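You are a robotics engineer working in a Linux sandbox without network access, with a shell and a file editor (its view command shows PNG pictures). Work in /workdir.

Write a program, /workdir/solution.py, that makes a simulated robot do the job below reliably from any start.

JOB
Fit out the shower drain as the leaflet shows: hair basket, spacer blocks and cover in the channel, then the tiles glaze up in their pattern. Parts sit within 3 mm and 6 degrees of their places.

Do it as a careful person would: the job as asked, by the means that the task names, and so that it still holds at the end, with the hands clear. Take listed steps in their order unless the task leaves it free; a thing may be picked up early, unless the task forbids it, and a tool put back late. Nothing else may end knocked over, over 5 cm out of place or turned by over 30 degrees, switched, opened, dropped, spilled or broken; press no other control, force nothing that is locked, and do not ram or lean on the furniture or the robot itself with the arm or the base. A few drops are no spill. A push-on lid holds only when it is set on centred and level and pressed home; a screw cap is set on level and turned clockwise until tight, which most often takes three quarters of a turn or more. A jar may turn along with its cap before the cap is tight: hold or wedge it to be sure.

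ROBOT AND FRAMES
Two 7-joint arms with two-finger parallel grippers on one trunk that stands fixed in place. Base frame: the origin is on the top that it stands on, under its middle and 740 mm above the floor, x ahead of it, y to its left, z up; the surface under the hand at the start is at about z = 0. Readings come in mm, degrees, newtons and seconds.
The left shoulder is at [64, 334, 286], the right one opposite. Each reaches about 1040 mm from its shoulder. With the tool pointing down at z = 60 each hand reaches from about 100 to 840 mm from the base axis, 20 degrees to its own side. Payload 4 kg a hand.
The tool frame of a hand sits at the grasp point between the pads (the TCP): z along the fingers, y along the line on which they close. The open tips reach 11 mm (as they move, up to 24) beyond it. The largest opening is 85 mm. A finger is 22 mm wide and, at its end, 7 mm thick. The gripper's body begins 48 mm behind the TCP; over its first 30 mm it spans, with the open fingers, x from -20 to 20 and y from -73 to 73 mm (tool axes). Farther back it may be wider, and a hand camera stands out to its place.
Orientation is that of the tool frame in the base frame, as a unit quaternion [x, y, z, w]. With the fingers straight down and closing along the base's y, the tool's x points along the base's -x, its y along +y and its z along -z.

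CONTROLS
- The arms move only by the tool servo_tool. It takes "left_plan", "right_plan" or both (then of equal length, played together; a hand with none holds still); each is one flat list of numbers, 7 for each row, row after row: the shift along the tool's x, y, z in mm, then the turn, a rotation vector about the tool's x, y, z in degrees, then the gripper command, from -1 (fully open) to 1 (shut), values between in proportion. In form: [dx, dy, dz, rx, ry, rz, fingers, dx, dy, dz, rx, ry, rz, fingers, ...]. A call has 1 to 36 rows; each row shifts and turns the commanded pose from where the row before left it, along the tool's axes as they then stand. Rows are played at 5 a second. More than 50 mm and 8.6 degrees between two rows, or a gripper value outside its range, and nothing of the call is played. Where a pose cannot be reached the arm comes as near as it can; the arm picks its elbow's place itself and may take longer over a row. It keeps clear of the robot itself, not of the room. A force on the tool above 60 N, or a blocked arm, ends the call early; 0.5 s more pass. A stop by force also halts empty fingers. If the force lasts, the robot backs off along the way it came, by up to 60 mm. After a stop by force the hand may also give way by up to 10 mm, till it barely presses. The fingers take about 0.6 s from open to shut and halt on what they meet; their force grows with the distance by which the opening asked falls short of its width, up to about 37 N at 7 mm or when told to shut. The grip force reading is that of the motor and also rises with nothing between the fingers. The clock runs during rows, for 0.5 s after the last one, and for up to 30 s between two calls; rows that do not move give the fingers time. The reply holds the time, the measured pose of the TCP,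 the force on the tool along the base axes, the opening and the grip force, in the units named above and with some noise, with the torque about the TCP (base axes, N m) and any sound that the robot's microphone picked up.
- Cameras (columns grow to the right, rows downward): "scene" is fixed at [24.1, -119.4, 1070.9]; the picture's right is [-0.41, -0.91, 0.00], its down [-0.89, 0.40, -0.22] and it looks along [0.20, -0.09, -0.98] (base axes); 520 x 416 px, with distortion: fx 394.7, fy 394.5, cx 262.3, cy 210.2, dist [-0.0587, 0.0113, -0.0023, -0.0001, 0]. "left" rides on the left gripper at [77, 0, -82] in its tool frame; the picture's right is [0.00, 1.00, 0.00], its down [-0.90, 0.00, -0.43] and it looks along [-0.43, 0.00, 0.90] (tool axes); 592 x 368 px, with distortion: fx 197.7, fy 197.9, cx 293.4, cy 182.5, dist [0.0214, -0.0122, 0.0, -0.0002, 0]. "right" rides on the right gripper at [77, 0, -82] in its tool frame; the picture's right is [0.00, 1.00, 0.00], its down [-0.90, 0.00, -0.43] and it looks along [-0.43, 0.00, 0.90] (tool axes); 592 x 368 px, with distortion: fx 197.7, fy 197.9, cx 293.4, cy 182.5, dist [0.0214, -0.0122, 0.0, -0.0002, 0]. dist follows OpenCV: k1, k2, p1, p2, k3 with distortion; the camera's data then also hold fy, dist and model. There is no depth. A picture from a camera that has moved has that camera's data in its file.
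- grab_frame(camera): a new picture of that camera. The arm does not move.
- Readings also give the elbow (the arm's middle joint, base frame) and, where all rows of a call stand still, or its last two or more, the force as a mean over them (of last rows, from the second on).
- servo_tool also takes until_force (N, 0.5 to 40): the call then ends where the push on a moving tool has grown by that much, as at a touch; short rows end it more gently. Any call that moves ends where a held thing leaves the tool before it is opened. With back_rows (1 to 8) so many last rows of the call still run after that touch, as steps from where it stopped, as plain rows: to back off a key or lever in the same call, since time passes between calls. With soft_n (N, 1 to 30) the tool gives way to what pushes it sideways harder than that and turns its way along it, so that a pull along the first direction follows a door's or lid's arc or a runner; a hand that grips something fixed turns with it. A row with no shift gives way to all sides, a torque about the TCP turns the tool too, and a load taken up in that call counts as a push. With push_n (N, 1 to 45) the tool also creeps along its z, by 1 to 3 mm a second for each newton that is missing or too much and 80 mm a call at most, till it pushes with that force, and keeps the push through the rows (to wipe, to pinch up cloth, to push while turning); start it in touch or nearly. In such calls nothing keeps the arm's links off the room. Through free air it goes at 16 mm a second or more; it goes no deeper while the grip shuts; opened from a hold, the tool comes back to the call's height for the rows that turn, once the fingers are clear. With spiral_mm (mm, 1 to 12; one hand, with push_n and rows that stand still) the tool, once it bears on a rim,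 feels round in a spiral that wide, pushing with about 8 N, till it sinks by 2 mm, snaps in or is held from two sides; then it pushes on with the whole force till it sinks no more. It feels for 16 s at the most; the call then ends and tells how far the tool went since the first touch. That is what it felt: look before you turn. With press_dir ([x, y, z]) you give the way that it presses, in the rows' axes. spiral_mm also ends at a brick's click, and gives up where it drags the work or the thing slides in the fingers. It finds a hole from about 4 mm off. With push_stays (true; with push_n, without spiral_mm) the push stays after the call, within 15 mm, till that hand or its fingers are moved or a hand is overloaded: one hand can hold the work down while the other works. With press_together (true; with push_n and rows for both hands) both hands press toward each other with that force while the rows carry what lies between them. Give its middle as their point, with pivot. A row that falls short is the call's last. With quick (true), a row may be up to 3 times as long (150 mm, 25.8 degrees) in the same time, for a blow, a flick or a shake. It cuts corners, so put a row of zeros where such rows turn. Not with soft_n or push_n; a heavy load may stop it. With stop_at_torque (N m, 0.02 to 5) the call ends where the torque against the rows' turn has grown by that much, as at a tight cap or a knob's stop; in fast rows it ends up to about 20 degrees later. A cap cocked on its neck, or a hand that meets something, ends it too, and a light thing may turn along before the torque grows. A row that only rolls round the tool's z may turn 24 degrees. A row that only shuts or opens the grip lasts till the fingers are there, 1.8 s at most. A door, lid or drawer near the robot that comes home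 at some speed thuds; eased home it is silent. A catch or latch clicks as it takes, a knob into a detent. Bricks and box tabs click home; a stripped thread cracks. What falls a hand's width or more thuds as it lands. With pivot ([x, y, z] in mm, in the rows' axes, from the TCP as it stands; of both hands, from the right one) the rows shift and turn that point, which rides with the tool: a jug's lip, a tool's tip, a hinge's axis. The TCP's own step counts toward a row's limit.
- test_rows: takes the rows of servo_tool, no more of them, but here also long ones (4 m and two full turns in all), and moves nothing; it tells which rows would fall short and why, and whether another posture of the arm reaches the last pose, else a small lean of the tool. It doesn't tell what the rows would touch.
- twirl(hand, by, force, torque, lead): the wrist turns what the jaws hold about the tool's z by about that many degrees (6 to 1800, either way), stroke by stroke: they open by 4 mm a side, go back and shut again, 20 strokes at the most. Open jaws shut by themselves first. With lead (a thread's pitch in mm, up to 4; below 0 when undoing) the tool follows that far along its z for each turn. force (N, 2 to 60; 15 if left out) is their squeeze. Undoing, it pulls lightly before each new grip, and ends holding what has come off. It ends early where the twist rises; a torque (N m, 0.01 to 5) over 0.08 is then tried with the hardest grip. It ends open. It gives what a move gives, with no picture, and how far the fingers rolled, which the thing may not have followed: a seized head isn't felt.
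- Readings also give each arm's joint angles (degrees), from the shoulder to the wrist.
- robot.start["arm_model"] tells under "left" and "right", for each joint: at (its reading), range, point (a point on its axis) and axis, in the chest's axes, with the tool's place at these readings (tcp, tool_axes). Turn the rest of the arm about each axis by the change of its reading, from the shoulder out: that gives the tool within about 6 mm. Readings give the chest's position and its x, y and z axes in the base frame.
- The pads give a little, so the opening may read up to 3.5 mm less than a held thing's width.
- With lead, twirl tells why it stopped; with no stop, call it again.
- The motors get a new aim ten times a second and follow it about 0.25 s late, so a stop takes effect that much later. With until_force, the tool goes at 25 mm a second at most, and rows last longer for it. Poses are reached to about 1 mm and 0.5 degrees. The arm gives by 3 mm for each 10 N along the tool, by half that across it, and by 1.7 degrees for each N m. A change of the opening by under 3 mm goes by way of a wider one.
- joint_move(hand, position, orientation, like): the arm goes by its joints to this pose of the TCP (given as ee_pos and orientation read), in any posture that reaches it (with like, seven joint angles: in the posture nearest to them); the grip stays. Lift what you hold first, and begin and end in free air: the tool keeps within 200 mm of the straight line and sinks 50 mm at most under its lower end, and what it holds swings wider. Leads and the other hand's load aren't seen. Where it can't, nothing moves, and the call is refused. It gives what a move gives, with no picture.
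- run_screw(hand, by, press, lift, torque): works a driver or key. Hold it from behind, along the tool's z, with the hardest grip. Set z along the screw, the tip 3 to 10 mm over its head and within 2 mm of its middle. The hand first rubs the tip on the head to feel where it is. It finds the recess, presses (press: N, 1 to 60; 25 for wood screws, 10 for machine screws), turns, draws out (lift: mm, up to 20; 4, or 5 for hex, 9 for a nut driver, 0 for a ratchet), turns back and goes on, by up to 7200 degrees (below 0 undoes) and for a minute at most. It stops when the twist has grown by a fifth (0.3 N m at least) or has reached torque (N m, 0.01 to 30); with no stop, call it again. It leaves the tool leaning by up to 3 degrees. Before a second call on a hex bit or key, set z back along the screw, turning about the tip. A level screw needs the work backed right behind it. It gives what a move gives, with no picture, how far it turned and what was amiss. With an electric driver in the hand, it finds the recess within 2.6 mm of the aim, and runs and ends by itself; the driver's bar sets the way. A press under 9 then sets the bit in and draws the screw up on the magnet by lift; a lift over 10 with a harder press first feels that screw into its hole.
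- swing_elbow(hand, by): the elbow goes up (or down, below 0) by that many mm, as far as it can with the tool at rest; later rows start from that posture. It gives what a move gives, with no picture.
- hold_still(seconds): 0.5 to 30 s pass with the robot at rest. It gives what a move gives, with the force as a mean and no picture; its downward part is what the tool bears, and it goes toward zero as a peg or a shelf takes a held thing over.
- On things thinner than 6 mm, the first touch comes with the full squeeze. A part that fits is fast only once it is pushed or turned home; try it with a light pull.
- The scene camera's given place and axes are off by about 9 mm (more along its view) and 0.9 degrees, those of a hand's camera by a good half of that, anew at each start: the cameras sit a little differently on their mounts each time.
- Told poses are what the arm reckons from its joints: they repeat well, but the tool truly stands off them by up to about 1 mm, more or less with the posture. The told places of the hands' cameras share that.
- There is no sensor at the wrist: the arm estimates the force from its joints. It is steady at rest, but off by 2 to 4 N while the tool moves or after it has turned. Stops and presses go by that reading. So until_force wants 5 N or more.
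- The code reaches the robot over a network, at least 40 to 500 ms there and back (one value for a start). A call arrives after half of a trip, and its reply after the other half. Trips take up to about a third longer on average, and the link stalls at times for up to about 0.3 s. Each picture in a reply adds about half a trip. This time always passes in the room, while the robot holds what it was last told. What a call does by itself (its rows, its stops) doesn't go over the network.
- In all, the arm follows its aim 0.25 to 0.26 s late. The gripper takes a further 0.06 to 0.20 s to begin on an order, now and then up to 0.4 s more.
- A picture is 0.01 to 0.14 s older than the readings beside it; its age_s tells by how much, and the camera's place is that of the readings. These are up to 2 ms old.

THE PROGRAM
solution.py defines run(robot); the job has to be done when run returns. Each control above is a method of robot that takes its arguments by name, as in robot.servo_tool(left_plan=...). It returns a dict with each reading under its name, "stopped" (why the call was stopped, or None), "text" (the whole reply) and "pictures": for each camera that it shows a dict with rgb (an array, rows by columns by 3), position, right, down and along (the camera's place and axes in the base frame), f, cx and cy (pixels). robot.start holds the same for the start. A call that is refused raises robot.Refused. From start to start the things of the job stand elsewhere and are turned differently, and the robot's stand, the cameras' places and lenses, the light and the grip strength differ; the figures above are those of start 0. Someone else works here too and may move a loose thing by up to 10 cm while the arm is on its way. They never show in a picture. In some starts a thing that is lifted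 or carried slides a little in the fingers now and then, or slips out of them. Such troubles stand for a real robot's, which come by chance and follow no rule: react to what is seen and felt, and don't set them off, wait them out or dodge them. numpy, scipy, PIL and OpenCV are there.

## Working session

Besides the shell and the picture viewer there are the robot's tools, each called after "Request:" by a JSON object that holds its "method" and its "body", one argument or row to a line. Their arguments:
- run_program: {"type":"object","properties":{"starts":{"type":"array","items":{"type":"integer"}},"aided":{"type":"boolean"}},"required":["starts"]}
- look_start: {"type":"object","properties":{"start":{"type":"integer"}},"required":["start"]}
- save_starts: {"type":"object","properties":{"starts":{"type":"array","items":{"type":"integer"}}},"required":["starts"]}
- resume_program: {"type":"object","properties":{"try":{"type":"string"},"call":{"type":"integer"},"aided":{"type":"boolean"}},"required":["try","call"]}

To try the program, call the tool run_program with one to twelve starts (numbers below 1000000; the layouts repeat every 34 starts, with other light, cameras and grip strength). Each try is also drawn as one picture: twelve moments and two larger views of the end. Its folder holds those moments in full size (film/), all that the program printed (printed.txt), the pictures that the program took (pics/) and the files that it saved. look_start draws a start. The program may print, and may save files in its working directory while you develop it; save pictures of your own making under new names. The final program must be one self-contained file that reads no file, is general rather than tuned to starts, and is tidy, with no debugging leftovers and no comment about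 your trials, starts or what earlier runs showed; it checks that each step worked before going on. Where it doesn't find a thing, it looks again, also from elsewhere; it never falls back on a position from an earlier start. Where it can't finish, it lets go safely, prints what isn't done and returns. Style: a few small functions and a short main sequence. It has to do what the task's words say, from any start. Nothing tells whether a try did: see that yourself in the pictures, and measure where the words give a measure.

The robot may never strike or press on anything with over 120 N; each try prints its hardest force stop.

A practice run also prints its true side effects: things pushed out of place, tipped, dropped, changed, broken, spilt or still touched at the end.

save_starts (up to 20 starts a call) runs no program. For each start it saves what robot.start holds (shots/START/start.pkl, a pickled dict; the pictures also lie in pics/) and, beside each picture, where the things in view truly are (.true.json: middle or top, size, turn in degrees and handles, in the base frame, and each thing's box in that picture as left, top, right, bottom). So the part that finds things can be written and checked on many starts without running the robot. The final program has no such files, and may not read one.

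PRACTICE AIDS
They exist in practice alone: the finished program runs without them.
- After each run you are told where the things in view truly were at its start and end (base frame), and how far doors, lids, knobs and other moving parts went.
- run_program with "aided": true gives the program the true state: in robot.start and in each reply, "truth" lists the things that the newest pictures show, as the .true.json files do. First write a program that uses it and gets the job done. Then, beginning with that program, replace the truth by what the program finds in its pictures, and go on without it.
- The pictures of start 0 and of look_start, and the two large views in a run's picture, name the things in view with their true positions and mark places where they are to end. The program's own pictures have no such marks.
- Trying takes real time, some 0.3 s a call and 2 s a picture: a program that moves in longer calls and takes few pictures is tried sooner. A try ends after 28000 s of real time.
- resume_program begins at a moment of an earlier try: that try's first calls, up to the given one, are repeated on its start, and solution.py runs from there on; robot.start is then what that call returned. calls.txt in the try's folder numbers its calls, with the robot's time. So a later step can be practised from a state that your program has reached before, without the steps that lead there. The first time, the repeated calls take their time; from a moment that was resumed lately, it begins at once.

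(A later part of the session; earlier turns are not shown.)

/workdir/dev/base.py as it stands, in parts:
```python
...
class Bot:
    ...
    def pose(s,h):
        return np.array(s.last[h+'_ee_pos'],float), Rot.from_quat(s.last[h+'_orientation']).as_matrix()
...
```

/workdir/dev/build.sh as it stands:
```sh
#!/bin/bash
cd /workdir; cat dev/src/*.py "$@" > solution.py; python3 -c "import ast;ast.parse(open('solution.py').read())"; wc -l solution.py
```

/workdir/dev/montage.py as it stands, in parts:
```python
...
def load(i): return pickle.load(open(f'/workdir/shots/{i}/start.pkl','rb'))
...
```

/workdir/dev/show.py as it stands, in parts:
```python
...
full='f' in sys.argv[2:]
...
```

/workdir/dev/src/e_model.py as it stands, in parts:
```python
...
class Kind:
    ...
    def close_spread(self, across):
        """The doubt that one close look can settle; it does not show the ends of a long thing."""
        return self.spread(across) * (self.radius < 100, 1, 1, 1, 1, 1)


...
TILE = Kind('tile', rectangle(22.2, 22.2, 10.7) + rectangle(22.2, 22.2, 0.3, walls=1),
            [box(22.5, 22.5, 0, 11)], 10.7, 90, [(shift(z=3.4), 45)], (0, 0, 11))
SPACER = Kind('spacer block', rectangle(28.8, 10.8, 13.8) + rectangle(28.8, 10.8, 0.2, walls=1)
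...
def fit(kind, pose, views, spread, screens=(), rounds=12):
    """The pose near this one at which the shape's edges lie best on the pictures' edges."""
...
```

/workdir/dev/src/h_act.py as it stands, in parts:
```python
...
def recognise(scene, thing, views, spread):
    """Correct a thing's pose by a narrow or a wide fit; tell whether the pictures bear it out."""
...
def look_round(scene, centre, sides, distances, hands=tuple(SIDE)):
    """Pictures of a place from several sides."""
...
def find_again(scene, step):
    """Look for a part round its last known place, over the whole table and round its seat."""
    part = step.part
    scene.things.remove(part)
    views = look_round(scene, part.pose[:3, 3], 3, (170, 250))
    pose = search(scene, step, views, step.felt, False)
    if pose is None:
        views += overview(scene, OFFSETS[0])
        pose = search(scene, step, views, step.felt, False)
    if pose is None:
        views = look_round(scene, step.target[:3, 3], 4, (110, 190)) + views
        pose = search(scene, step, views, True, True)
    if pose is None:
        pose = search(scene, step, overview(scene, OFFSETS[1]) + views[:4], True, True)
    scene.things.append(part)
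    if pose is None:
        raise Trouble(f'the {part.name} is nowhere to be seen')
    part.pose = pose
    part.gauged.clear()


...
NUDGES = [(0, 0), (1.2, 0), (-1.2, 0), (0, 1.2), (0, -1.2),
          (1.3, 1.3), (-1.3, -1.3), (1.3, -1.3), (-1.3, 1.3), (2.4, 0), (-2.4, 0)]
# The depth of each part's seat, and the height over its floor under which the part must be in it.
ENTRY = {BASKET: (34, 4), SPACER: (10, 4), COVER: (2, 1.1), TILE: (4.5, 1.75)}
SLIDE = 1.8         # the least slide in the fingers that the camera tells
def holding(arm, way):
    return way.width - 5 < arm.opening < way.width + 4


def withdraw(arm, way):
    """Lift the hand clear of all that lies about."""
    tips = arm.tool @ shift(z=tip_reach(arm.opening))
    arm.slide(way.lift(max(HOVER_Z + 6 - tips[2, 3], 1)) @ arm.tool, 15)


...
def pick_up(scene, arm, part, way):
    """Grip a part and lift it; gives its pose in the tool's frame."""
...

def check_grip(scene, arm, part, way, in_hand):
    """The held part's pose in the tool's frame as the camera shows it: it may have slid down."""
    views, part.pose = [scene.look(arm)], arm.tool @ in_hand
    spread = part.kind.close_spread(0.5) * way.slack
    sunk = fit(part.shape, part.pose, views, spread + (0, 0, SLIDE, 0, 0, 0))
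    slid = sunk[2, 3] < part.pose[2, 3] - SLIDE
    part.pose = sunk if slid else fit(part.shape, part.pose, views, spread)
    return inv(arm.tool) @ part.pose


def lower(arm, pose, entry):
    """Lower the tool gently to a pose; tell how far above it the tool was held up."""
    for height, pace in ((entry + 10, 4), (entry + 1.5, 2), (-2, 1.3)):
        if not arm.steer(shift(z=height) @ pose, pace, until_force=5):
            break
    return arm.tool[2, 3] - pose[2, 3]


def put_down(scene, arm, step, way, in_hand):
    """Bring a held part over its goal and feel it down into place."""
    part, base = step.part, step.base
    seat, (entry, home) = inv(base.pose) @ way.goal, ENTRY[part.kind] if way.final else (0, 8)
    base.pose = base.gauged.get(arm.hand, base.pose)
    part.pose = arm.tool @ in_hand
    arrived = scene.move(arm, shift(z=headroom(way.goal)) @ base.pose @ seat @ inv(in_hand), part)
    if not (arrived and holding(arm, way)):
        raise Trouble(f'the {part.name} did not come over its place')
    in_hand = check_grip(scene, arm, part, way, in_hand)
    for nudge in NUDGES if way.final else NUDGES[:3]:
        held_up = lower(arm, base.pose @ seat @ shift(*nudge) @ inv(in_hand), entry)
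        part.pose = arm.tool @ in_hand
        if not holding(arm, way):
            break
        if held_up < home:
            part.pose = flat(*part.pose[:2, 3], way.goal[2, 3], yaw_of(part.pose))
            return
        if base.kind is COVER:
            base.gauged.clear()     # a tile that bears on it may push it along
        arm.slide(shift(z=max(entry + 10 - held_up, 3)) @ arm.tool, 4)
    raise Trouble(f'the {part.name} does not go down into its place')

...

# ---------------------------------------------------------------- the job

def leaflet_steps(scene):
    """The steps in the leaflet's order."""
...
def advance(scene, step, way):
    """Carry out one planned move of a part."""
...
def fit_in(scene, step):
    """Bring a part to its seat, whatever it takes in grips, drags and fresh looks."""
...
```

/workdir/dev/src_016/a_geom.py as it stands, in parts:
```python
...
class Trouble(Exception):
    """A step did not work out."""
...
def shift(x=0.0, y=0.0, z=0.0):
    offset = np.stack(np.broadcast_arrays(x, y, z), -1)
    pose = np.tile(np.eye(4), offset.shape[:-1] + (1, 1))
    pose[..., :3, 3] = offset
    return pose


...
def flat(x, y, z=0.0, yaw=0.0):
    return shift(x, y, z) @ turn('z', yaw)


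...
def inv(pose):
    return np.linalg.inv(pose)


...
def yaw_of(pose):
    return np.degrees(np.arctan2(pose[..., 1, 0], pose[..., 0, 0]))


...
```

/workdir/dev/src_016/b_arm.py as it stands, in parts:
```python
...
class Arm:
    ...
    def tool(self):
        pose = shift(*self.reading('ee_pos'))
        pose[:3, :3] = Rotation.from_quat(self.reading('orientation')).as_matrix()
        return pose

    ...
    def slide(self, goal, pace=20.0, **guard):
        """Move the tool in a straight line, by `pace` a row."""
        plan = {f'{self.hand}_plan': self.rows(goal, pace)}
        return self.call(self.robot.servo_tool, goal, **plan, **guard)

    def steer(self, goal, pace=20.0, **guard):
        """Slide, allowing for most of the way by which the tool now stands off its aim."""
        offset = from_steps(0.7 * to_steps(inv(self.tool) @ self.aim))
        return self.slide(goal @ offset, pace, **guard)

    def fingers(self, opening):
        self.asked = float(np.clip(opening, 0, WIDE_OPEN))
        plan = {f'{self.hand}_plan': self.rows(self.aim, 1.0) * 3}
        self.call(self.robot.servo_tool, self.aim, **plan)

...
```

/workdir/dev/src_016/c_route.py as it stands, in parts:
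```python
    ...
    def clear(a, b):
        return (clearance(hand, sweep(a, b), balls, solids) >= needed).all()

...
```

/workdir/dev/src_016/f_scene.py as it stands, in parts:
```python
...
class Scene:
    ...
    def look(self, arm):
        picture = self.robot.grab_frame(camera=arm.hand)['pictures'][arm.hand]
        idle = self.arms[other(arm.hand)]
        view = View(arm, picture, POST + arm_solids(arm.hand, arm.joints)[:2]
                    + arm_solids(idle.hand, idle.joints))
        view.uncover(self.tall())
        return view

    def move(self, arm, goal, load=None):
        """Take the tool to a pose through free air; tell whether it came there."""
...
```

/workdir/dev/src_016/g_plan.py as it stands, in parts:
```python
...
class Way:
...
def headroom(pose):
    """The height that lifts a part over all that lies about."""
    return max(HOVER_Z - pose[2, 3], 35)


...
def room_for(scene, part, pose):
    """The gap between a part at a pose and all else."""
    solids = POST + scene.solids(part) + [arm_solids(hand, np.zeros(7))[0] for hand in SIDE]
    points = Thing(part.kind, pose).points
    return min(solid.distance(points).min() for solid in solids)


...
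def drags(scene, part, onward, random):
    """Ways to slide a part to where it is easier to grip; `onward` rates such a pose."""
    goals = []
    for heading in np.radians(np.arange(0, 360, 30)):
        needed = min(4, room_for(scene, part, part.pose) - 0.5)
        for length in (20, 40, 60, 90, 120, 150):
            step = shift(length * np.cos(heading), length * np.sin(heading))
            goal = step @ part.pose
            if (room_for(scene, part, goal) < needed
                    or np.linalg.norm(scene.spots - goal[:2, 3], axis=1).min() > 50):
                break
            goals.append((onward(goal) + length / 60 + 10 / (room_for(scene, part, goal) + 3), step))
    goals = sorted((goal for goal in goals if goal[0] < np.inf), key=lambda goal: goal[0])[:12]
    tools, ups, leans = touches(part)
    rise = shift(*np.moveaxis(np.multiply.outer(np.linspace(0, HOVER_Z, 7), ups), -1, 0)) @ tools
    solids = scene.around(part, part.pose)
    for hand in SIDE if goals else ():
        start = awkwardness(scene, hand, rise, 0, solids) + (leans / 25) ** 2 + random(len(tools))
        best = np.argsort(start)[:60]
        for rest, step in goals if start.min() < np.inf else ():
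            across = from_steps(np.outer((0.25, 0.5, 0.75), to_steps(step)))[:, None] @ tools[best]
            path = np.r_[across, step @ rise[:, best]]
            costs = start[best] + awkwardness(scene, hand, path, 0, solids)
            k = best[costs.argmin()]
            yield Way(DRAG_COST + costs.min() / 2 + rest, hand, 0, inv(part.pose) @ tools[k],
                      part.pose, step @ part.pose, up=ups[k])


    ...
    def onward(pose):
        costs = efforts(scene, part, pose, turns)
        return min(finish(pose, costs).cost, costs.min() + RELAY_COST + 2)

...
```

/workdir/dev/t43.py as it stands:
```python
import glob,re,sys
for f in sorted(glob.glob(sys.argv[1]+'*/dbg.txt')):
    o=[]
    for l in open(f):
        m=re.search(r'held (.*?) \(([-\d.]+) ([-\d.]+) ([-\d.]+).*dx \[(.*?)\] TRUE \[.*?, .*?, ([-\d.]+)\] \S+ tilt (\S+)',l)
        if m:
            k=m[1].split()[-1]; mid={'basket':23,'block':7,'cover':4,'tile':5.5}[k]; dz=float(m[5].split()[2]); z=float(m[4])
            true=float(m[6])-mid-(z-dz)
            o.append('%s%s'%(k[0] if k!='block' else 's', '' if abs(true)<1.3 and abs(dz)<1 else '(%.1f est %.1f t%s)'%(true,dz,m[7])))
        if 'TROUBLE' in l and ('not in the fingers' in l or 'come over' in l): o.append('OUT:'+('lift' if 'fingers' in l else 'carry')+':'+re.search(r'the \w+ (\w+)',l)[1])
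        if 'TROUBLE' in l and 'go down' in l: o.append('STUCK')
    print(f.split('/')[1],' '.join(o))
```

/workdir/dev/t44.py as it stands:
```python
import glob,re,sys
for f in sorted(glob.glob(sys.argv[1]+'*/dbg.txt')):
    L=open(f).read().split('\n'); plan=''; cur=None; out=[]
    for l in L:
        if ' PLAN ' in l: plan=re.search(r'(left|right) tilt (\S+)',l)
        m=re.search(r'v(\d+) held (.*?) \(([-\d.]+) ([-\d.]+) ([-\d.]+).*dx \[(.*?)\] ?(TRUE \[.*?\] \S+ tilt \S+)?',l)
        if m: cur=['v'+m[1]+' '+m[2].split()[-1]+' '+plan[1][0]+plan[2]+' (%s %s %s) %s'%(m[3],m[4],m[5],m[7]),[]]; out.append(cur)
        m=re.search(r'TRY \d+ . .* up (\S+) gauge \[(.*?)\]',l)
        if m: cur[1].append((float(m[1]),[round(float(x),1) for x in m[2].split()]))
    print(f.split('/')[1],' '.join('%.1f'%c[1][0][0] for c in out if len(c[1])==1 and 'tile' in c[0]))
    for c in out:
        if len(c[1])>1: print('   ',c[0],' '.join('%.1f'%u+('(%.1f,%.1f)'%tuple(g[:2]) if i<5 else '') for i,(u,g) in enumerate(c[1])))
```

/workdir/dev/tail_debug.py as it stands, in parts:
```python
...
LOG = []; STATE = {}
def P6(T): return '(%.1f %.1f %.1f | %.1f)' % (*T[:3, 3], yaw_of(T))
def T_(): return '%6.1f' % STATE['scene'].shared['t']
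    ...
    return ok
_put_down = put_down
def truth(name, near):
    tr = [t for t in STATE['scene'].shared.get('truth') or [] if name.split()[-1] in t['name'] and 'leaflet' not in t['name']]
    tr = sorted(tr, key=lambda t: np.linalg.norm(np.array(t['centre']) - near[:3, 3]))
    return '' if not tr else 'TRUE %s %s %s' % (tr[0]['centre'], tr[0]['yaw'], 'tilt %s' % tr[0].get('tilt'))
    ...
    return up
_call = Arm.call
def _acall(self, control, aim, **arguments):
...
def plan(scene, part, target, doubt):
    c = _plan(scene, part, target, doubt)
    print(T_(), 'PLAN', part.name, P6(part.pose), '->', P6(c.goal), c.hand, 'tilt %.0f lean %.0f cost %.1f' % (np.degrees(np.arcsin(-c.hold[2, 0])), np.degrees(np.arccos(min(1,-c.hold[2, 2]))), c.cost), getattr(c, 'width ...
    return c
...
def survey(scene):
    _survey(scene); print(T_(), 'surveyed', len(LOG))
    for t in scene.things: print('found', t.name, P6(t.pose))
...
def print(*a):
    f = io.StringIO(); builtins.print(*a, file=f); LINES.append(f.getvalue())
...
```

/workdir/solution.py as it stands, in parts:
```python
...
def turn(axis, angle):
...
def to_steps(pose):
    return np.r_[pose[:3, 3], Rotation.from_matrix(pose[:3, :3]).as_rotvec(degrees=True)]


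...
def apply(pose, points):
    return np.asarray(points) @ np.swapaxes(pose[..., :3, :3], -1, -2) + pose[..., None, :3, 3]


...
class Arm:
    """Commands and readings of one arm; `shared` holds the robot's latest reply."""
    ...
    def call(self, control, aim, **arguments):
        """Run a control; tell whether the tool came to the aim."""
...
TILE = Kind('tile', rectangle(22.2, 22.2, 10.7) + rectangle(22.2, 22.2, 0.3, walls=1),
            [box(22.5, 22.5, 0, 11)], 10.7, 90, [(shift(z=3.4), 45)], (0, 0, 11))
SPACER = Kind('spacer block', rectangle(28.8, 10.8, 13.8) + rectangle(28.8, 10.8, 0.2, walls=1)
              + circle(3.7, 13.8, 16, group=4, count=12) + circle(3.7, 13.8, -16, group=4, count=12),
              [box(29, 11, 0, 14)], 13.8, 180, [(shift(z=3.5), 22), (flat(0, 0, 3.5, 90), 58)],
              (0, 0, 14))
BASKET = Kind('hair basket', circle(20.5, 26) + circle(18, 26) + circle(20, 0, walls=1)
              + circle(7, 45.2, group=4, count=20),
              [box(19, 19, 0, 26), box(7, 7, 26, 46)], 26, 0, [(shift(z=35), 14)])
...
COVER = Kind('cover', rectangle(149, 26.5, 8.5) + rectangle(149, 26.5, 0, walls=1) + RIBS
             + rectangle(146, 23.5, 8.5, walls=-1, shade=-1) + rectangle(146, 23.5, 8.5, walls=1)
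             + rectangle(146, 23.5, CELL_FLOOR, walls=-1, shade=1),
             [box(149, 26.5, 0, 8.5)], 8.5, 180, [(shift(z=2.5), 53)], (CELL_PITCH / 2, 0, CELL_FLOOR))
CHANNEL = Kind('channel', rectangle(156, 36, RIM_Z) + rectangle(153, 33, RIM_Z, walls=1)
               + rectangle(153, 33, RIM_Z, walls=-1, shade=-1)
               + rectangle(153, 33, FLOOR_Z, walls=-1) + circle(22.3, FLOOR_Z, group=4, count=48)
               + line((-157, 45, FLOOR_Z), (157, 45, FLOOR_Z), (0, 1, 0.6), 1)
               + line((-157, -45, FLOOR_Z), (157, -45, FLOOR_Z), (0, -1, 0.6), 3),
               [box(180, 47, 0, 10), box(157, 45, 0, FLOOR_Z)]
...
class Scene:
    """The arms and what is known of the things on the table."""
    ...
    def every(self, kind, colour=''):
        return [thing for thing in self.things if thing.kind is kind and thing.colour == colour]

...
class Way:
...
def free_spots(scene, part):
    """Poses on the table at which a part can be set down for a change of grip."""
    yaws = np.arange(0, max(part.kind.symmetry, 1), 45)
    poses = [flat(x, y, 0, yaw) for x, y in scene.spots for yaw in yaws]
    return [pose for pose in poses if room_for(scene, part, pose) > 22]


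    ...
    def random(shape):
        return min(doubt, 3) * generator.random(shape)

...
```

```bash
cd /workdir; python3 dev/t43.py runs/017; python3 dev/t44.py runs/017 | cut -c1-230; grep -v '^ *[0-9.]*     [lr] ' runs/017_start102/dbg.txt | cut -c1-170 | tail -12
```

```text
017_start1001 b s s c t t t t t STUCK t t
017_start102 b b s s s OUT:carry:spacer s(9.0 est 0.0 t4) OUT:lift:is c t STUCK t t(-5.2 est -4.5 t1) t STUCK
017_start1038 b s s(-2.1 est -0.0 t0) s c t t t t(-1.6 est 0.0 t3) t(-4.3 est -3.7 t1) t(-4.7 est -4.9 t1) t
017_start1075 b s s c t t t STUCK t t t t
017_start1112 b s s c t t(-4.0 est -4.8 t0) OUT:lift:tile t t t(-3.5 est -3.5 t0) t
017_start1149 b s OUT:lift:spacer s s c t t t STUCK t OUT:lift:tile t t t t(-4.3 est -5.2 t0)
017_start1186 b s s c t t t STUCK t(-1.6 est -2.0 t2) t(-4.7 est -3.2 t1) t t(-1.6 est -3.8 t2)
017_start1223 b s s c t t t t t STUCK t t t
017_start175 b s(-3.3 est -2.9 t0) s c c t t t t STUCK t t t
017_start316 b s(-1.9 est -0.0 t4) s s c(-3.1 est -3.7 t0) t t(-4.3 est -3.5 t4) t t t t
017_start50 b s(-2.8 est -2.1 t1) s c t(-4.5 est -2.8 t3) t STUCK t t(-2.4 est -2.6 t0) t t(-3.2 est -4.3 t0) t
017_start530 b s s s c t t(-1.7 est -0.0 t3) STUCK t t t OUT:lift:tile OUT:carry:tile t t
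017_start1001 1.6 1.3 1.0 1.0
    v61 tile l0 (245.1 -211.6 100.0) TRUE [245.0, -212.0, 106.0] -90.0 tilt 0 1.9(0.3,0.0) 5.9(1.0,-0.1) 2.9(-1.5,-0.2) 1.8(-0.0,1.1) 1.9(-0.6,-0.7) 1.9 4.7 4.4 4.5 4.6 2.9
    v76 tile l0 (245.2 -211.1 99.7) TRUE [245.0, -212.0, 105.0] -180.0 tilt 0 2.7(-0.6,-0.5) 1.4(1.2,0.1)
    v84 tile r10 (245.1 -456.9 100.0) TRUE [246.0, -457.0, 106.0] -90.0 tilt 0 4.5(-0.3,-0.1) 0.9(1.5,-0.4)
017_start102 1.4 0.7
    v38 block l-10 (340.2 -89.8 100.0) TRUE [340.0, -90.0, 107.0] 180.0 tilt 0 83.2(0.3,-0.1) 0.1(-0.1,-0.5)
    v84 tile l-24 (296.5 -458.3 100.1) TRUE [296.0, -458.0, 105.0] -91.0 tilt 0 21.6(-0.9,0.2) 3.3(1.2,-0.4) 3.0(-1.4,-0.6) 4.6(-0.3,1.3) 4.6(0.0,-1.1) 4.7 5.5 4.6 3.4 3.1 3.3
    v106 tile r0 (296.4 -410.4 99.7) TRUE [296.0, -410.0, 105.0] -90.0 tilt 0 3.1(-0.2,0.2) 3.3(0.8,0.3) 6.0(-1.1,-0.3) 3.3(0.0,1.4) 7.7(0.3,-1.2) 3.3 7.9 7.5 5.9 6.2 5.6
017_start1038 0.9 2.7 0.2 0.0 1.5
    v36 block l0 (294.5 -274.7 100.2) TRUE [296.0, -274.0, 107.0] -90.0 tilt 0 6.9(0.2,0.3) 0.1(0.5,1.0)
    v61 tile l-10 (295.1 -359.4 99.7) TRUE [296.0, -359.0, 105.0] 180.0 tilt 0 2.0(-0.1,-0.3) 1.9(0.6,0.1) 3.3(-2.0,0.0) 1.7(-0.3,0.7)
    v77 tile l0 (295.6 -311.1 100.8) TRUE [296.0, -311.0, 106.0] 90.0 tilt 0 3.2(-0.4,-0.6) 1.9(1.5,0.4) 3.2(-1.8,-0.1) 1.7(0.0,0.9)
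017_start1075 1.3 1.4 0.9 0.9
    v52 tile l-10 (294.7 -357.9 99.8) TRUE [295.0, -358.0, 105.0] -179.0 tilt 0 2.8(-0.5,0.3) 1.7(1.1,-0.1)
    v68 tile l0 (294.2 -309.2 100.5) TRUE [295.0, -309.0, 106.0] -90.0 tilt 0 2.4(-0.1,-0.1) 2.4(1.1,-0.4) 3.0(-1.2,0.2) 2.8(-0.7,1.1) 3.2(-0.2,-0.9) 3.9 3.0 2.5 4.4 2.8 2.7
    v78 tile l0 (295.6 -309.3 99.5) TRUE [296.0, -310.0, 106.0] -180.0 tilt 0 2.8(-0.5,-0.1) 1.7(1.5,-0.6)
017_start1112 1.4 -0.3 1.4 1.5 -0.1 0.9
017_start1149 1.6 1.0 0.2 1.2 1.7 -0.4
    v54 tile r0 (296.5 -507.5 99.6) TRUE [296.0, -508.0, 105.0] 0.0 tilt 0 1.8(0.1,0.1) 1.4(1.0,-0.3)
    v62 tile r0 (296.0 -409.7 100.3) TRUE [296.0, -410.0, 106.0] 180.0 tilt 0 2.0(0.2,0.0) 3.2(1.4,-0.2) 2.8(-1.1,0.5) 2.2(0.2,0.6) 4.6(-0.0,-1.9) 4.5 4.0 4.4 4.8 3.1 3.0
017_start1186 1.4 1.3 0.5 1.0 1.6 -0.8
    v58 tile l10 (244.8 -209.3 100.0) TRUE [245.0, -210.0, 106.0] -90.0 tilt 0 2.8(-1.2,0.1) 4.0(1.2,-0.8) 2.8(-1.1,0.2) 2.7(-0.7,0.8) 7.0(-1.0,-1.5) 7.0 7.1 3.9 2.8 3.9 5.8
017_start1223 0.8 0.9 -0.0 1.2 1.2 1.4
    v53 tile r0 (296.9 -407.0 100.0) TRUE [296.0, -407.0, 105.0] 1.0 tilt 0 1.8(-0.4,-0.4) 3.2(1.3,-0.1) 1.6(-1.0,-0.3)
    v73 tile r0 (296.6 -456.8 99.7) TRUE [296.0, -457.0, 105.0] -89.0 tilt 0 2.0(-0.2,-0.5) 1.8(0.8,-0.4) 2.9(-1.1,0.5) 1.8(-0.0,0.6) 4.5(-0.2,-1.2) 3.2 4.4 4.1 4.2 3.1 3.2
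017_start175 0.8 0.8 1.5 0.9 1.1 0.5
    v72 tile l0 (193.7 -257.1 100.3) TRUE [194.0, -257.0, 106.0] 90.0 tilt 0 5.1(-0.8,-0.4) 5.1(1.0,-0.4) 8.0(-1.6,0.3) 5.0(0.2,1.5) 5.0(-0.9,-1.1) 9.5 7.9 8.0 9.5 7.9 8.0
017_start316 1.2 1.5 0.6 0.9 0.4
    v41 cover l-31 (194.5 -381.7 96.4) TRUE [195.0, -383.0, 101.0] 90.0 tilt 0 12.2(-0.4,0.2) -0.9(0.9,0.1)
    v53 tile l-10 (194.7 -406.8 96.3) TRUE [195.0, -407.0, 101.0] 90.0 tilt 4 2.8(0.2,-0.0) 2.9(0.4,-0.1) 0.9(-1.7,0.3)
017_start50 0.8 1.2 0.0 1.1 -0.5 0.5
    v66 tile r24 (294.6 -407.7 100.0) TRUE [295.0, -408.0, 105.0] -179.0 tilt 0 2.0(0.1,0.1) 3.0(1.3,0.1) 2.8(-1.4,-0.1) 4.3(0.4,1.2) 4.5(-0.0,-1.2) 4.4 4.1 4.3 4.4 3.1 2.7
017_start530 0.3 1.4 0.8 0.7 1.7
    v57 tile r10 (245.8 -459.4 100.2) TRUE [245.0, -457.0, 104.0] -180.0 tilt 3 3.7(0.0,-0.3) 4.0(1.1,0.2) 2.8(-1.0,0.3) 3.7(0.1,1.4) 6.8(0.1,-1.0) 3.9 7.2 7.3 7.4 4.1 3.0
    v111 tile l0 (245.5 -309.9 100.2) TRUE [245.0, -309.0, 107.0] 90.0 tilt 0 3.5(-0.0,0.9) -0.9(1.6,-0.5)
1296.2 TRY 6 r white tile up 3.3 gauge [ 1.18  1.59 -0.05] cam [-1.  0.] cell -74
1299.9 TRY 7 r white tile up 7.9 gauge [-1.   -1.35 -0.05] cam [-1.  0.] cell -74
1304.4 TRY 8 r white tile up 7.5 gauge [ 1.17 -1.38 -0.05] cam [-1.  0.] cell -74
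1308.7 TRY 9 r white tile up 5.9 gauge [-1.31  1.92 -0.05] cam [-1.  0.] cell -74
1313.6 TRY 10 r white tile up 6.2 gauge [ 2.52  0.13 -0.05] cam [-1.  0.] cell -74
1317.7 TRY 11 r white tile up 5.6 gauge [-3.28 -0.16  0.11] cam [-1.  0.] cell -74
1318.8 TROUBLE the white tile does not go down into its place
1322.0 SWINGFAIL right [ -3.1  10.8   3.9 132.6  -0.6  36.9 -55.2] [ 20.91  14.3    2.65 128.67  -0.66  37.11 -26.59] [ 338.03 -236.35  132.76]
1448.4 FOUND white tile (678.4 -205.3 0.0 | -0.0) [0. 0. 1.]
1448.4 TROUBLE no hand can bring the white tile
Stopped: no hand can bring the white tile. Not done: white tile, white tile, blue tile, blue tile.
channel (295.0 -483.5 0.0 | 90.0) views 121 t 1463.1
```

```bash
cd /workdir; grep -v '^ *[0-9.]*     [lr] ' runs/017_start102/dbg.txt | cut -c1-190 | awk '$1>425 && $1<760'; grep -B3 -A8 '1322.0 SWINGFAIL' runs/017_start102/dbg.txt | cut -c1-200
```

```text
 431.5  v38 held orange spacer block (340.2 -89.8 100.0 | 89.9) dx [0.07 0.   0.  ] TRUE [340.0, -90.0, 107.0] 180.0 tilt 0
 433.5 TRY 1 l orange spacer block up 83.2 gauge [ 0.35 -0.12 -0.09] cam [-1.  0.] cell -393
 441.5 TRY 2 l orange spacer block up 0.1 gauge [-0.07 -0.46 -0.13] cam [-1.  0.] cell -393
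 445.4  v39 l orange spacer block True (339.7 -90.1 0.0 | 89.8) d [-0.    0.71 -0.07] [0.81 0.91 0.85 0.85 0.93] TRUE [339.0, -91.0, 7.0] 180.0 tilt 0
 447.1 PLAN orange spacer block (339.7 -90.1 0.0 | 89.8) -> (294.9 -593.5 46.0 | 180.0) right tilt 0 lean 0 cost 1.2 22 True doubt 0
 458.1  v40 r orange spacer block True (339.7 -90.9 0.0 | -90.4) d [ 0.8  -0.03 -0.22] [0.69 0.85 0.77 0.79 0.93] TRUE [339.0, -91.0, 7.0] 180.0 tilt 0
 462.0  v41 r orange spacer block True (339.8 -91.0 0.0 | -90.4) d [ 0.17  0.09 -0.02] [0.71 0.76 0.73 0.88 0.93] TRUE [339.0, -91.0, 7.0] 180.0 tilt 0
 473.0 SWINGFAIL right [-34.1  21.2  -0.3 118.9  -0.8  39.6  50. ] [-48.71  20.98   0.   119.3   -0.38  39.51  48.99] [ 294.49 -593.49  127.2 ]
 473.0 TROUBLE the orange spacer block did not come over its place
 514.9 FOUND orange spacer block (397.5 -383.7 0.0 | 21.9) [0. 0. 1.]
 514.9 PLAN orange spacer block (397.5 -383.7 0.0 | 21.9) -> (417.5 -383.7 0.0 | 21.9) right tilt 14 lean 16 cost -12.6 0 False doubt 1
 531.0  v45 r orange spacer block True (393.2 -378.4 0.0 | 25.7) d [-1.96  6.44  3.72] [0.62 0.35 0.75 0.42 0.6 ] TRUE [395.0, -378.0, 14.0] 121.0 tilt 13
 535.1  v46 r orange spacer block True (390.3 -373.9 0.0 | 42.3) d [-0.67  5.31 16.62] [0.44 0.7  0.31 0.67 0.73] TRUE [395.0, -378.0, 14.0] 121.0 tilt 13
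 541.5  v47 r orange spacer block True (406.3 -376.7 0.0 | 38.4) d [-4.84  0.61 -3.92] [0.69 0.79 0.31 0.65 0.93] TRUE [411.0, -379.0, 14.0] 120.0 tilt 14
 542.4 PLAN orange spacer block (406.3 -376.7 0.0 | 38.4) -> (294.9 -593.5 46.0 | -0.0) right tilt 0 lean 0 cost 2.2 22 True doubt 1
 551.6  v48 r orange spacer block True (412.6 -377.1 0.0 | 32.4) d [ 4.69 -4.13 -5.99] [0.75 0.88 0.5  0.82 0.67] TRUE [411.0, -379.0, 14.0] 120.0 tilt 14
 555.5  v49 r orange spacer block False (412.6 -377.1 0.0 | 32.4) d [-0.  0. -0.] [0.29 0.94 0.5  0.38 0.43] TRUE [411.0, -379.0, 14.0] 120.0 tilt 14
 555.5 TROUBLE the orange spacer block is not where it was
 599.5 FOUND orange spacer block (411.4 -379.2 0.0 | 30.2) [0. 0. 1.]
 599.5 PLAN orange spacer block (411.4 -379.2 0.0 | 30.2) -> (294.9 -593.5 46.0 | -0.0) right tilt -17 lean 17 cost 3.2 22 True doubt 2
 607.7  v53 r orange spacer block True (411.6 -378.1 0.0 | 30.7) d [0.71 0.83 0.56] [0.81 0.88 0.62 0.79 0.93] TRUE [411.0, -379.0, 14.0] 120.0 tilt 14
 611.6  v54 r orange spacer block True (411.1 -378.2 0.0 | 31.5) d [-0.49  0.22  0.74] [0.31 0.94 0.77 0.59 0.63] TRUE [411.0, -379.0, 14.0] 120.0 tilt 14
 621.2  v55 held orange spacer block (295.1 -593.6 100.0 | 0.0) dx [0.14 0.   0.  ] TRUE [294.0, -593.0, 116.0] 90.0 tilt 4
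 628.0 TRY 1 r orange spacer block up -2.2 gauge [ 0.14 -0.07  0.03] cam [0. 0.] cell -0
 631.9  v56 r orange spacer block True (294.7 -593.6 46.0 | -0.2) d [-0.34 -0.04 -0.23] [0.85 0.9  0.92 0.93 0.93] TRUE [294.0, -593.0, 53.0] 90.0 tilt 0
 633.0 SEAT orange spacer block True [0.21 0.12 0.  ] yaw -0.2 tip 0.0
 633.0 PLAN cover (424.5 -448.0 0.0 | 85.0) -> (295.0 -483.5 60.0 | 90.0) right tilt 0 lean 0 cost 3.2 53 True doubt 0
 682.2  v57,58,59,60 r cover True (432.7 -446.5 0.0 | 82.1) d [ 2.27 -8.07 -2.94] [0.68 0.59 0.84 0.83  nan] TRUE [432.0, -446.0, 4.0] 82.0 tilt 0
 682.2 PLAN cover (432.7 -446.5 0.0 | 82.1) -> (295.0 -483.5 60.0 | 90.0) right tilt 0 lean 0 cost 3.2 53 True doubt 0
 698.9  v61 r cover True (432.9 -446.5 0.0 | 82.1) d [ 0.   -0.18 -0.04] [0.96 0.45  nan 0.56  nan] TRUE [432.0, -446.0, 4.0] 82.0 tilt 0
 702.9  v62 r cover True (432.4 -446.4 0.0 | 82.1) d [0.   0.52 0.06] [ nan 0.62  nan 0.76  nan] TRUE [432.0, -446.0, 4.0] 82.0 tilt 0
 708.9 TROUBLE the cover is not in the fingers
 747.1 FOUND cover (429.8 -446.9 0.0 | 81.0) [0. 0. 1.]
 747.1 PLAN cover (429.8 -446.9 0.0 | 81.0) -> (295.0 -483.5 60.0 | 90.0) right tilt 0 lean 0 cost 3.8 53 True doubt 1
1318.8 TROUBLE the white tile does not go down into its place
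1320.2     r ok  [ 296.5 -413.7  137.8] miss [ 0.2 -0.2  0. ] op 44.8 F [0.7 0.6 0.2]  
1322.0     r NO  [ 323.3 -360.7  137. ] miss [ -14.73 -124.35    4.24] op 34.7 F [-1.3 -1.1  2.4] stopped (right hand): the held thing left the tool; the commanded pose is now the measured 
1322.0 SWINGFAIL right [ -3.1  10.8   3.9 132.6  -0.6  36.9 -55.2] [ 20.91  14.3    2.65 128.67  -0.66  37.11 -26.59] [ 338.03 -236.35  132.76]
1324.7     r NO  [ 323.5 -361.5  101.7] miss [ 0.2 -0.8 79.3] op 34.7 F [ 0.  -0.2 -0.7] stopped in row 11 (right hand): the force on the tool changed by as much as was asked; the G
1325.5     r ok  [ 323.5 -361.6  101.7] miss [ 0.  -0.1  0. ] op 34.7 F [-0.3 -0.2 -0.5]  
1327.0     r ok  [ 323.5 -361.5  101.7] miss [0. 0. 0.] op 52.8 F [ 0.2 -0.3 -1.3]  
1328.6     r ok  [ 323.  -361.5  126.5] miss [-0.5  0.  -0.2] op 52.8 F [ 3.   0.1 -1.3]  
1329.3     r ok  [ 322.9 -361.6  127.4] miss [-0.1 -0.1 -0.1] op 52.8 F [ 3.1  0.3 -1.7]  
1336.4     l ok  [339.9 299.8 399.9] miss [-0.1 -0.2 -0.1] op 85.1 F [-0.7 -2.1  0.1]  
1345.3     l ok  [227.5 -23.5 169.8] miss [ 0.16 -0.4  -0.2 ] op 85.1 F [ 1.3 -0.4  2.4]  
1358.2     l ok  [268.  -64.5 169.6] miss [-0.32 -0.42 -0.4 ] op 85.1 F [-4.  -0.2 -1.5]  
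```

View /workdir/runs/017_start102/film.png

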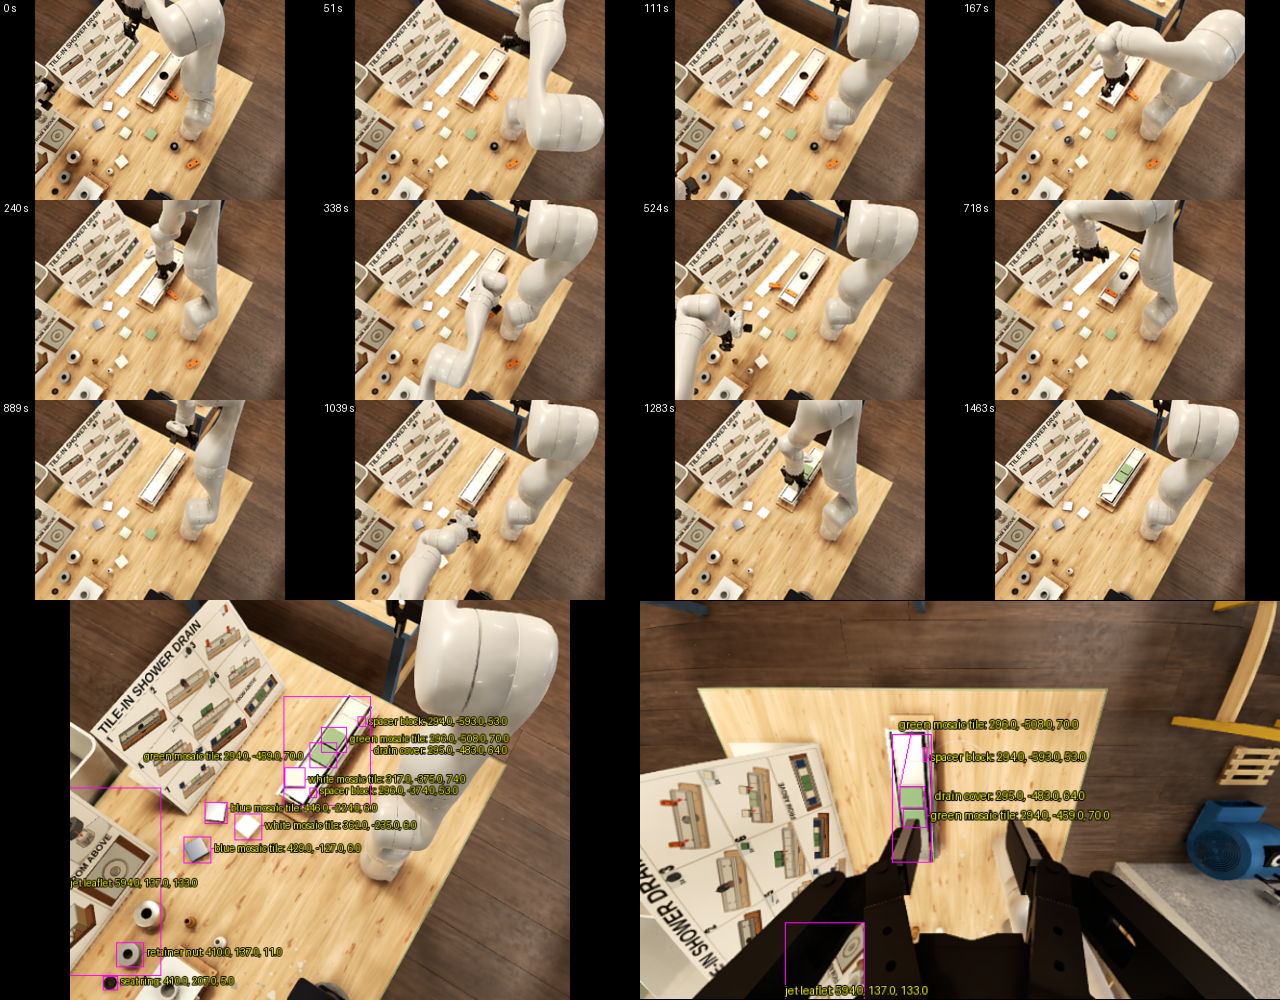

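```bash
cd /workdir
python3 - <<'E'
import pickle
log=pickle.load(open('/workdir/runs/017_start102/full.pkl','rb'))
print([t for t in log[46]['truth'] if 'spacer' in t['name']])
print([t for t in log[110]['truth'] if 'white mos' in t['name']])
E
cat dev/show.py; cat dev/view.py | head -30
```

```text
[{'name': 'spacer block', 'centre': [395.0, -378.0, 14.0], 'size': [22.0, 58.0, 14.0], 'yaw': 121.0, 'tilt': 13, 'foot_top_z': [0.0, 27.0]}, {'name': 'spacer block', 'centre': [296.0, -373.0, 53.0], 'size': [22.0, 58.0, 14.0], 'yaw': 90.0, 'tilt': 0, 'foot_top_z': [46.0, 60.0]}]
[{'name': 'white mosaic tile', 'centre': [362.0, -235.0, 6.0], 'size': [45.0, 45.0, 11.0], 'yaw': 175.0, 'tilt': 0, 'foot_top_z': [0.0, 11.0]}, {'name': 'white mosaic tile', 'centre': [317.0, -375.0, 74.0], 'size': [45.0, 45.0, 11.0], 'yaw': -58.0, 'tilt': 4, 'foot_top_z': [66.0, 81.0]}]
exec(open('/workdir/dev/load.py').read())
arms,V=load_full(sys.argv[1]); ims=[]
full='f' in sys.argv[2:]
for k in [a for a in sys.argv[2:] if a!='f']:
    im=np.ascontiguousarray(show_fits(V[int(k)],None if full else (120,736,312,872))); cv2.putText(im,k,(5,30),0,1,(0,255,255),2); ims.append(im)
sheet(ims,2 if full else 3,s=0.62 if full else 0.85)
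import pickle,sys,cv2,numpy as np
def sheet(ims,cols,name='/workdir/dev/v.png',s=1):
    ims=[cv2.resize(i,None,fx=s,fy=s,interpolation=cv2.INTER_CUBIC) if s!=1 else i for i in ims]
    h=max(i.shape[0] for i in ims); w=max(i.shape[1] for i in ims)
    rows=(len(ims)+cols-1)//cols
    o=np.zeros((rows*h,cols*w,3),np.uint8)
    for k,i in enumerate(ims):
        if i.ndim==2: i=np.dstack([i]*3)
        o[k//cols*h:k//cols*h+i.shape[0],k%cols*w:k%cols*w+i.shape[1]]=i
    cv2.imwrite(name,o[:,:,::-1])
```

```bash
cd /workdir; df -h . | tail -1; du -sh runs; cp -r dev/src dev/src_017; python3 - <<'E'
p='dev/src/e_model.py'
s=open(p).read()
s=s.replace("[(shift(z=3.4), 45)]","[(shift(z=3.5), 45)]")
open(p,'w').write(s)
p='dev/src/g_plan.py'
s=open(p).read()
s=s.replace("""            goals.append((onward(goal) + length / 60 + 10 / (room_for(scene, part, goal) + 3), step))
""","""            goals.append((onward(goal) + length / 60 + 10 / (max(room, 0) + 3), step))
""").replace("""            if (room_for(scene, part, goal) < needed
                    or np.linalg.norm(scene.spots - goal[:2, 3], axis=1).min() > 50):
""","""            room = room_for(scene, part, goal)
            if room < needed or np.linalg.norm(scene.spots - goal[:2, 3], axis=1).min() > 50:
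""")
open(p,'w').write(s)
p='dev/src/h_act.py'
s=open(p).read()
a=s.index("def check_grip"); b=s.index("# ---------------------------------------------------------------- the job")
s=s[:a]+'''def check_grip(scene, arm, part, way, in_hand):
    """The held part's pose in the tool's frame as the camera shows it, apart from its height."""
    views, spread = [scene.look(arm)], part.kind.close_spread(0.5) * way.slack
    seen = fit(part.shape, part.pose, views, spread + (0, 0, SLIDE, 0, 0, 0))
    if seen[2, 3] > part.pose[2, 3] - SLIDE:
        seen = fit(part.shape, part.pose, views, spread)
    return inv(arm.tool) @ shift(z=part.pose[2, 3] - seen[2, 3]) @ seen


def hover(scene, arm, part, way, in_hand, goal):
    """Carry a held part to over a pose; tell whether it came there."""
    arrived = holding(arm, way) and scene.move(
        arm, shift(z=headroom(goal)) @ goal @ inv(in_hand), replace(part, pose=arm.tool @ in_hand))
    part.pose = arm.tool @ in_hand
    return arrived and holding(arm, way)


def lower(arm, pose, entry):
    """Lower the tool gently to a pose; tell how far above it the tool was held up."""
    for height, pace in ((entry + 10, 4), (entry + 1.5, 2), (-2, 1.3)):
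        if meets(arm, shift(z=height) @ pose, pace):
            break
    return arm.tool[2, 3] - pose[2, 3]


def feel_home(arm, way, goal, in_hand, entry, home):
    """Lower a held part at places round its goal till it goes in; tell whether it did.

    It is in when it comes low enough or, should it have slid in the fingers, when it comes much
    lower at one place than at another.
    """
    heights = {}
    for nudge in NUDGES:
        if heights and np.ptp(list(heights.values())) > entry / 2:
            nudge = min(heights, key=heights.get)
        heights[nudge] = held_up = lower(arm, goal @ shift(*nudge) @ inv(in_hand), entry)
        if not holding(arm, way):
            break
        if held_up < max(home, max(heights.values()) - entry / 2):
            return True
        arm.slide(shift(z=max(entry + 10 - held_up, 4)) @ arm.tool, 4)
    return False


def put_down(scene, arm, step, way, in_hand):
    """Bring a held part over its goal and feel it down into place; tell whether that worked."""
    part, base = step.part, step.base
    seat = inv(base.pose) @ way.goal
    base.pose = base.gauged.get(arm.hand, base.pose)
    goal = base.pose @ seat
    if not hover(scene, arm, part, way, in_hand, goal):
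        return False
    in_hand = check_grip(scene, arm, part, way, in_hand)
    entry, home = ENTRY[part.kind] if way.final else (8, 8)
    began = len(arm.touches)
    seated = feel_home(arm, way, goal, in_hand, entry, home)
    part.pose = flat(*(arm.tool @ in_hand)[:2, 3], goal[2, 3], yaw_of(arm.tool @ in_hand))
    return seated


def let_go(arm, way):
    """Ease off, open the fingers a little and rise."""
    arm.slide(arm.tool)
    arm.fingers(way.width + 8)
    arm.slide(shift(z=25) @ arm.tool, 6)


def put_back(scene, arm, part, way, in_hand, origin):
    """Set a held part down where it was taken from."""
    arm.slide(shift(z=headroom(arm.tool @ in_hand)) @ arm.tool, 10)
    hover(scene, arm, part, way, in_hand, origin)
    if holding(arm, way):
        lower(arm, shift(z=origin[2, 3] - part.pose[2, 3]) @ arm.tool, 0)
        let_go(arm, way)


def carry_over(scene, arm, step, way):
    """Take a part to the way's goal; if it will not go there, put it back."""
    part = step.part
    in_hand = pick_up(scene, arm, part, way)
    origin, step.felt = part.pose, False
    part.gauged.clear()
    if not put_down(scene, arm, step, way, in_hand):
        if holding(arm, way):
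            put_back(scene, arm, part, way, in_hand, origin)
        raise Trouble(f'the {part.name} did not go into its place')
    let_go(arm, way)
    step.felt = way.final
    if not recognise(scene, part, [scene.look(arm)], part.kind.close_spread(0.7)):
        raise Trouble(f'the {part.name} is not seen where it was put')


'''+s[b:]
s=s.replace('''def withdraw(arm, way):''','''def meets(arm, goal, pace):
    """Go down to a pose; tell whether something is in the way, as felt twice running."""
    opening = arm.opening
    for _ in range(5):
        if arm.steer(goal, pace, until_force=5):
            return False
        if arm.opening < opening - 3 or not arm.slide(shift(z=-2.5) @ arm.tool, 1.3, until_force=5):
            break
    return True


def withdraw(arm, way):''')
open(p,'w').write(s)
E
grep -n "gauged.clear\|touches" dev/src/*.py
```

```text
/dev/vda        252G  7.3G   74G   9% /
5.7G	runs
dev/src/g_plan.py:91:def touches(part):
dev/src/g_plan.py:115:    tools, ups, leans = touches(part)
dev/src/h_act.py:110:    part.gauged.clear()
dev/src/h_act.py:240:    began = len(arm.touches)
dev/src/h_act.py:267:    part.gauged.clear()
```

```bash
cd /workdir; python3 - <<'E'
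p='dev/src/h_act.py'
s=open(p).read()
a=s.index("def feel_home"); b=s.index("def let_go")
s=s[:a]+'''def feel_home(arm, step, way, goal, in_hand):
    """Lower a held part at places round its goal till it goes in; tell whether it did.

    It is in when it comes low enough or, should it have slid in the fingers, when it comes much
    lower at one place than at another.
    """
    (entry, short), heights = ENTRY[step.part.kind] if way.final else (6, 8), {}
    for nudge in NUDGES:
        if heights and np.ptp(list(heights.values())) > entry / 2:
            nudge = min(heights, key=heights.get)
        heights[nudge] = held_up = lower(arm, goal @ shift(*nudge) @ inv(in_hand), entry)
        if not holding(arm, way):
            break
        if held_up < max(short, max(heights.values()) - entry / 2):
            return True
        if step.base.kind is COVER:
            step.base.gauged.clear()    # a tile that bears on it may push it along
        arm.slide(shift(z=max(entry + 10 - held_up, 4)) @ arm.tool, 4)
    return False


def put_down(scene, arm, step, way, in_hand):
    """Bring a held part over its goal and feel it down into place; tell whether that worked."""
    part, base = step.part, step.base
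    seat = inv(base.pose) @ way.goal
    base.pose = base.gauged.get(arm.hand, base.pose)
    goal = base.pose @ seat
    if not hover(scene, arm, part, way, in_hand, goal):
        return False
    in_hand = check_grip(scene, arm, part, way, in_hand)
    seated = feel_home(arm, step, way, goal, in_hand)
    held = arm.tool @ in_hand
    part.pose = flat(*held[:2, 3], goal[2, 3], yaw_of(held))
    return seated


'''+s[b:]
s=s.replace("(entry + 1.5, 2), (-2, 1.3))","(entry + 1.5, 2), (-6, 1.3))")
s=s.replace("""# The depth of each part's seat, and the height over its floor under which the part must be in it.
ENTRY = {BASKET: (34, 4), SPACER: (10, 4), COVER: (2, 1.1), TILE: (4.5, 1.75)}""","""# The depth of each part's seat, and how far short of its floor the hand may stop.
ENTRY = {BASKET: (34, 7), SPACER: (10, 4), COVER: (2, 7), TILE: (4.4, 2.15)}""")
s=s.replace("views = look_round(scene, part.pose[:3, 3], 3, (170, 250))","views = look_round(scene, (*part.pose[:2, 3], 30), 3, (170, 250))")
open(p,'w').write(s)
p='dev/tail_debug.py'
s=open(p).read()
a=s.index("def put_down"); b=s.index("_call = Arm.call")
s=s[:a]+'''_feel_home = feel_home
def feel_home(arm, step, way, goal, in_hand):
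    part = step.part; seen = arm.tool @ in_hand
    LOG[-1]['fits'].append((part.kind.name, part.pose.copy(), seen, True, None, []))
    print(T_(), ' v%d' % (len(LOG) - 1), 'held', part.name, P6(seen), 'dx', (inv(part.pose) @ seen)[:3, 3], truth(part.name, seen))
    STATE.update(step=step, goal=goal, held=in_hand, n=0)
    try: return _feel_home(arm, step, way, goal, in_hand)
    finally: STATE['step'] = None
_lower = lower
def lower(arm, pose, entry):
    up = _lower(arm, pose, entry)
    if STATE.get('step'):
        STATE['n'] += 1
        print(T_(), 'TRY', STATE['n'], arm.hand[0], STATE['step'].part.name, 'up %.1f' % up, 'gauge', to_steps(inv(STATE['goal']) @ arm.tool @ STATE['held'])[[0, 1, 5]])
    return up
'''+s[b:]
s=s.replace("_put_down = put_down\n","")
open(p,'w').write(s)
E
cat > dev/tail_drop.py <<'E'


# ---- drop experiments
DROPS = []
def true_near(scene, part, xy):
    key = {'tile': part.colour + ' mosaic', 'spacer block': 'spacer', 'hair basket': 'basket', 'cover': 'drain cover'}[part.kind.name]
    seen = {tuple(t['centre']): t for e in LOG[-7:] for t in e['truth'] or [] if key in t['name']}
    seen = [t for t in seen.values() if all(np.linalg.norm(np.subtract(t['centre'][:2], o.pose[:2, 3])) > 6 for o in scene.every(part.kind, part.colour) if o is not part)]
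    return min(seen, key=lambda t: np.linalg.norm(np.subtract(t['centre'][:2], xy)), default=None)
def drop_it(scene, step, rng, along):
    part, channel = step.part, scene.every(CHANNEL)[0]
    for _ in range(4):
        way = plan(scene, part, step.target, 0); arm = scene.arms[way.hand]
        if way.final or not way.width and advance(scene, step, way): break
        if way.width: advance(scene, step, way)
    in_hand = pick_up(scene, arm, part, way)
    plain = part.kind is not TILE and rng.random() < 0.3
    for _ in range(12):
        goal = channel.pose @ flat(along, rng.choice([-1, 1]) * (rng.uniform(12, 62)), 0) @ inv(channel.pose) @ way.goal; goal[:2, 3] += channel.pose[:2, 3] - way.goal[:2, 3]
        if plain:
            spots = free_spots(scene, part); goal[:2, 3] = spots[rng.integers(len(spots))][:2, 3]
        goal = goal @ turn('z', rng.uniform(-45, 45)); goal[2, 3] = 0
        a = rng.uniform(0, 2 * np.pi); v = 20 * np.array([np.cos(a), np.sin(a)])
        if hover(scene, arm, part, way, in_hand, shift(*-2.2 * v) @ goal): break
        if not holding(arm, way): return False
    d = arm.tool[:3, :3].T @ np.r_[v, 0]; shut, free = 1 - 2 * arm.asked / 85, 1 - 2 * (way.width + 12) / 85
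    rows = [float(x) for f in (shut, free, free, free) for x in (*d, 0, 0, 0, f)]
    arm.call(scene.robot.servo_tool, shift(*4 * v) @ arm.tool, **{arm.hand + '_plan': rows}); arm.asked = way.width + 12
    arm.slide(shift(z=30) @ arm.tool)
    stop = (shift(*4 * v) @ part.pose)[:2, 3]; scene.things.remove(part); first = len(LOG)
    look_round(scene, (*stop, 30), 3, (170, 250)); scene.things.append(part)
    t = true_near(scene, part, stop); mid = len(LOG)
    if t: look_round(scene, t['centre'], 3, (90, 140))
    DROPS.append(dict(kind=part.kind.name, colour=part.colour, stop=stop, views=(first, mid, len(LOG)), truth=t, others=[(o.kind.name, o.colour, o.pose.copy()) for o in scene.things if o is not part]))
    local = lambda p: apply(inv(channel.pose), [[*p[:2], 0]])[0, :2].round()
    print(T_(), 'DROP', part.name, 'plain' if plain else local(goal[:2, 3]), 'v', first, t and (local(t['centre']), t['centre'][2], 'tilt', t['tilt'], t['foot_top_z']))
    if t and t['tilt'] < 3:
        part.pose = flat(*t['centre'][:2], t['foot_top_z'][0], t['yaw'] + 90 * (part.kind is SPACER)); return t['foot_top_z'][0] < 2
    if t: part.pose = flat(*t['centre'][:2], t['foot_top_z'][0], t['yaw'])
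    else: scene.things.remove(part)
def _run(robot):
    scene = Scene(robot); survey(scene); steps = leaflet_steps(scene)
    rng = np.random.default_rng(int(abs(scene.things[5].pose[0, 3]) * 1000)); covered = rng.random() < 0.45
    places = list(rng.permutation(np.linspace(-160, 160, 6)))
    for k, step in enumerate(steps):
        try:
            if covered and k < 4: fit_in(scene, step)
            elif k < 3:
                for _ in range(3):
                    if not drop_it(scene, step, rng, (0, 110, -110)[k] + rng.uniform(-45, 45)): break
            elif k > 3 and covered: drop_it(scene, step, rng, places.pop())
        except Trouble: 
            for arm in scene.arms.values():
                if arm.opening < 60: arm.slide(shift(z=max(140 - arm.tool[2, 3], 1)) @ arm.tool); arm.fingers(85)
        pickle.dump(DROPS, open('drops.pkl', 'wb'))
E
dev/build.sh dev/tail_debug.py dev/tail_drop.py; python3 -m pyflakes solution.py 2>&1 | head
```

```text
1588 solution.py
python3.13: No module named pyflakes
```

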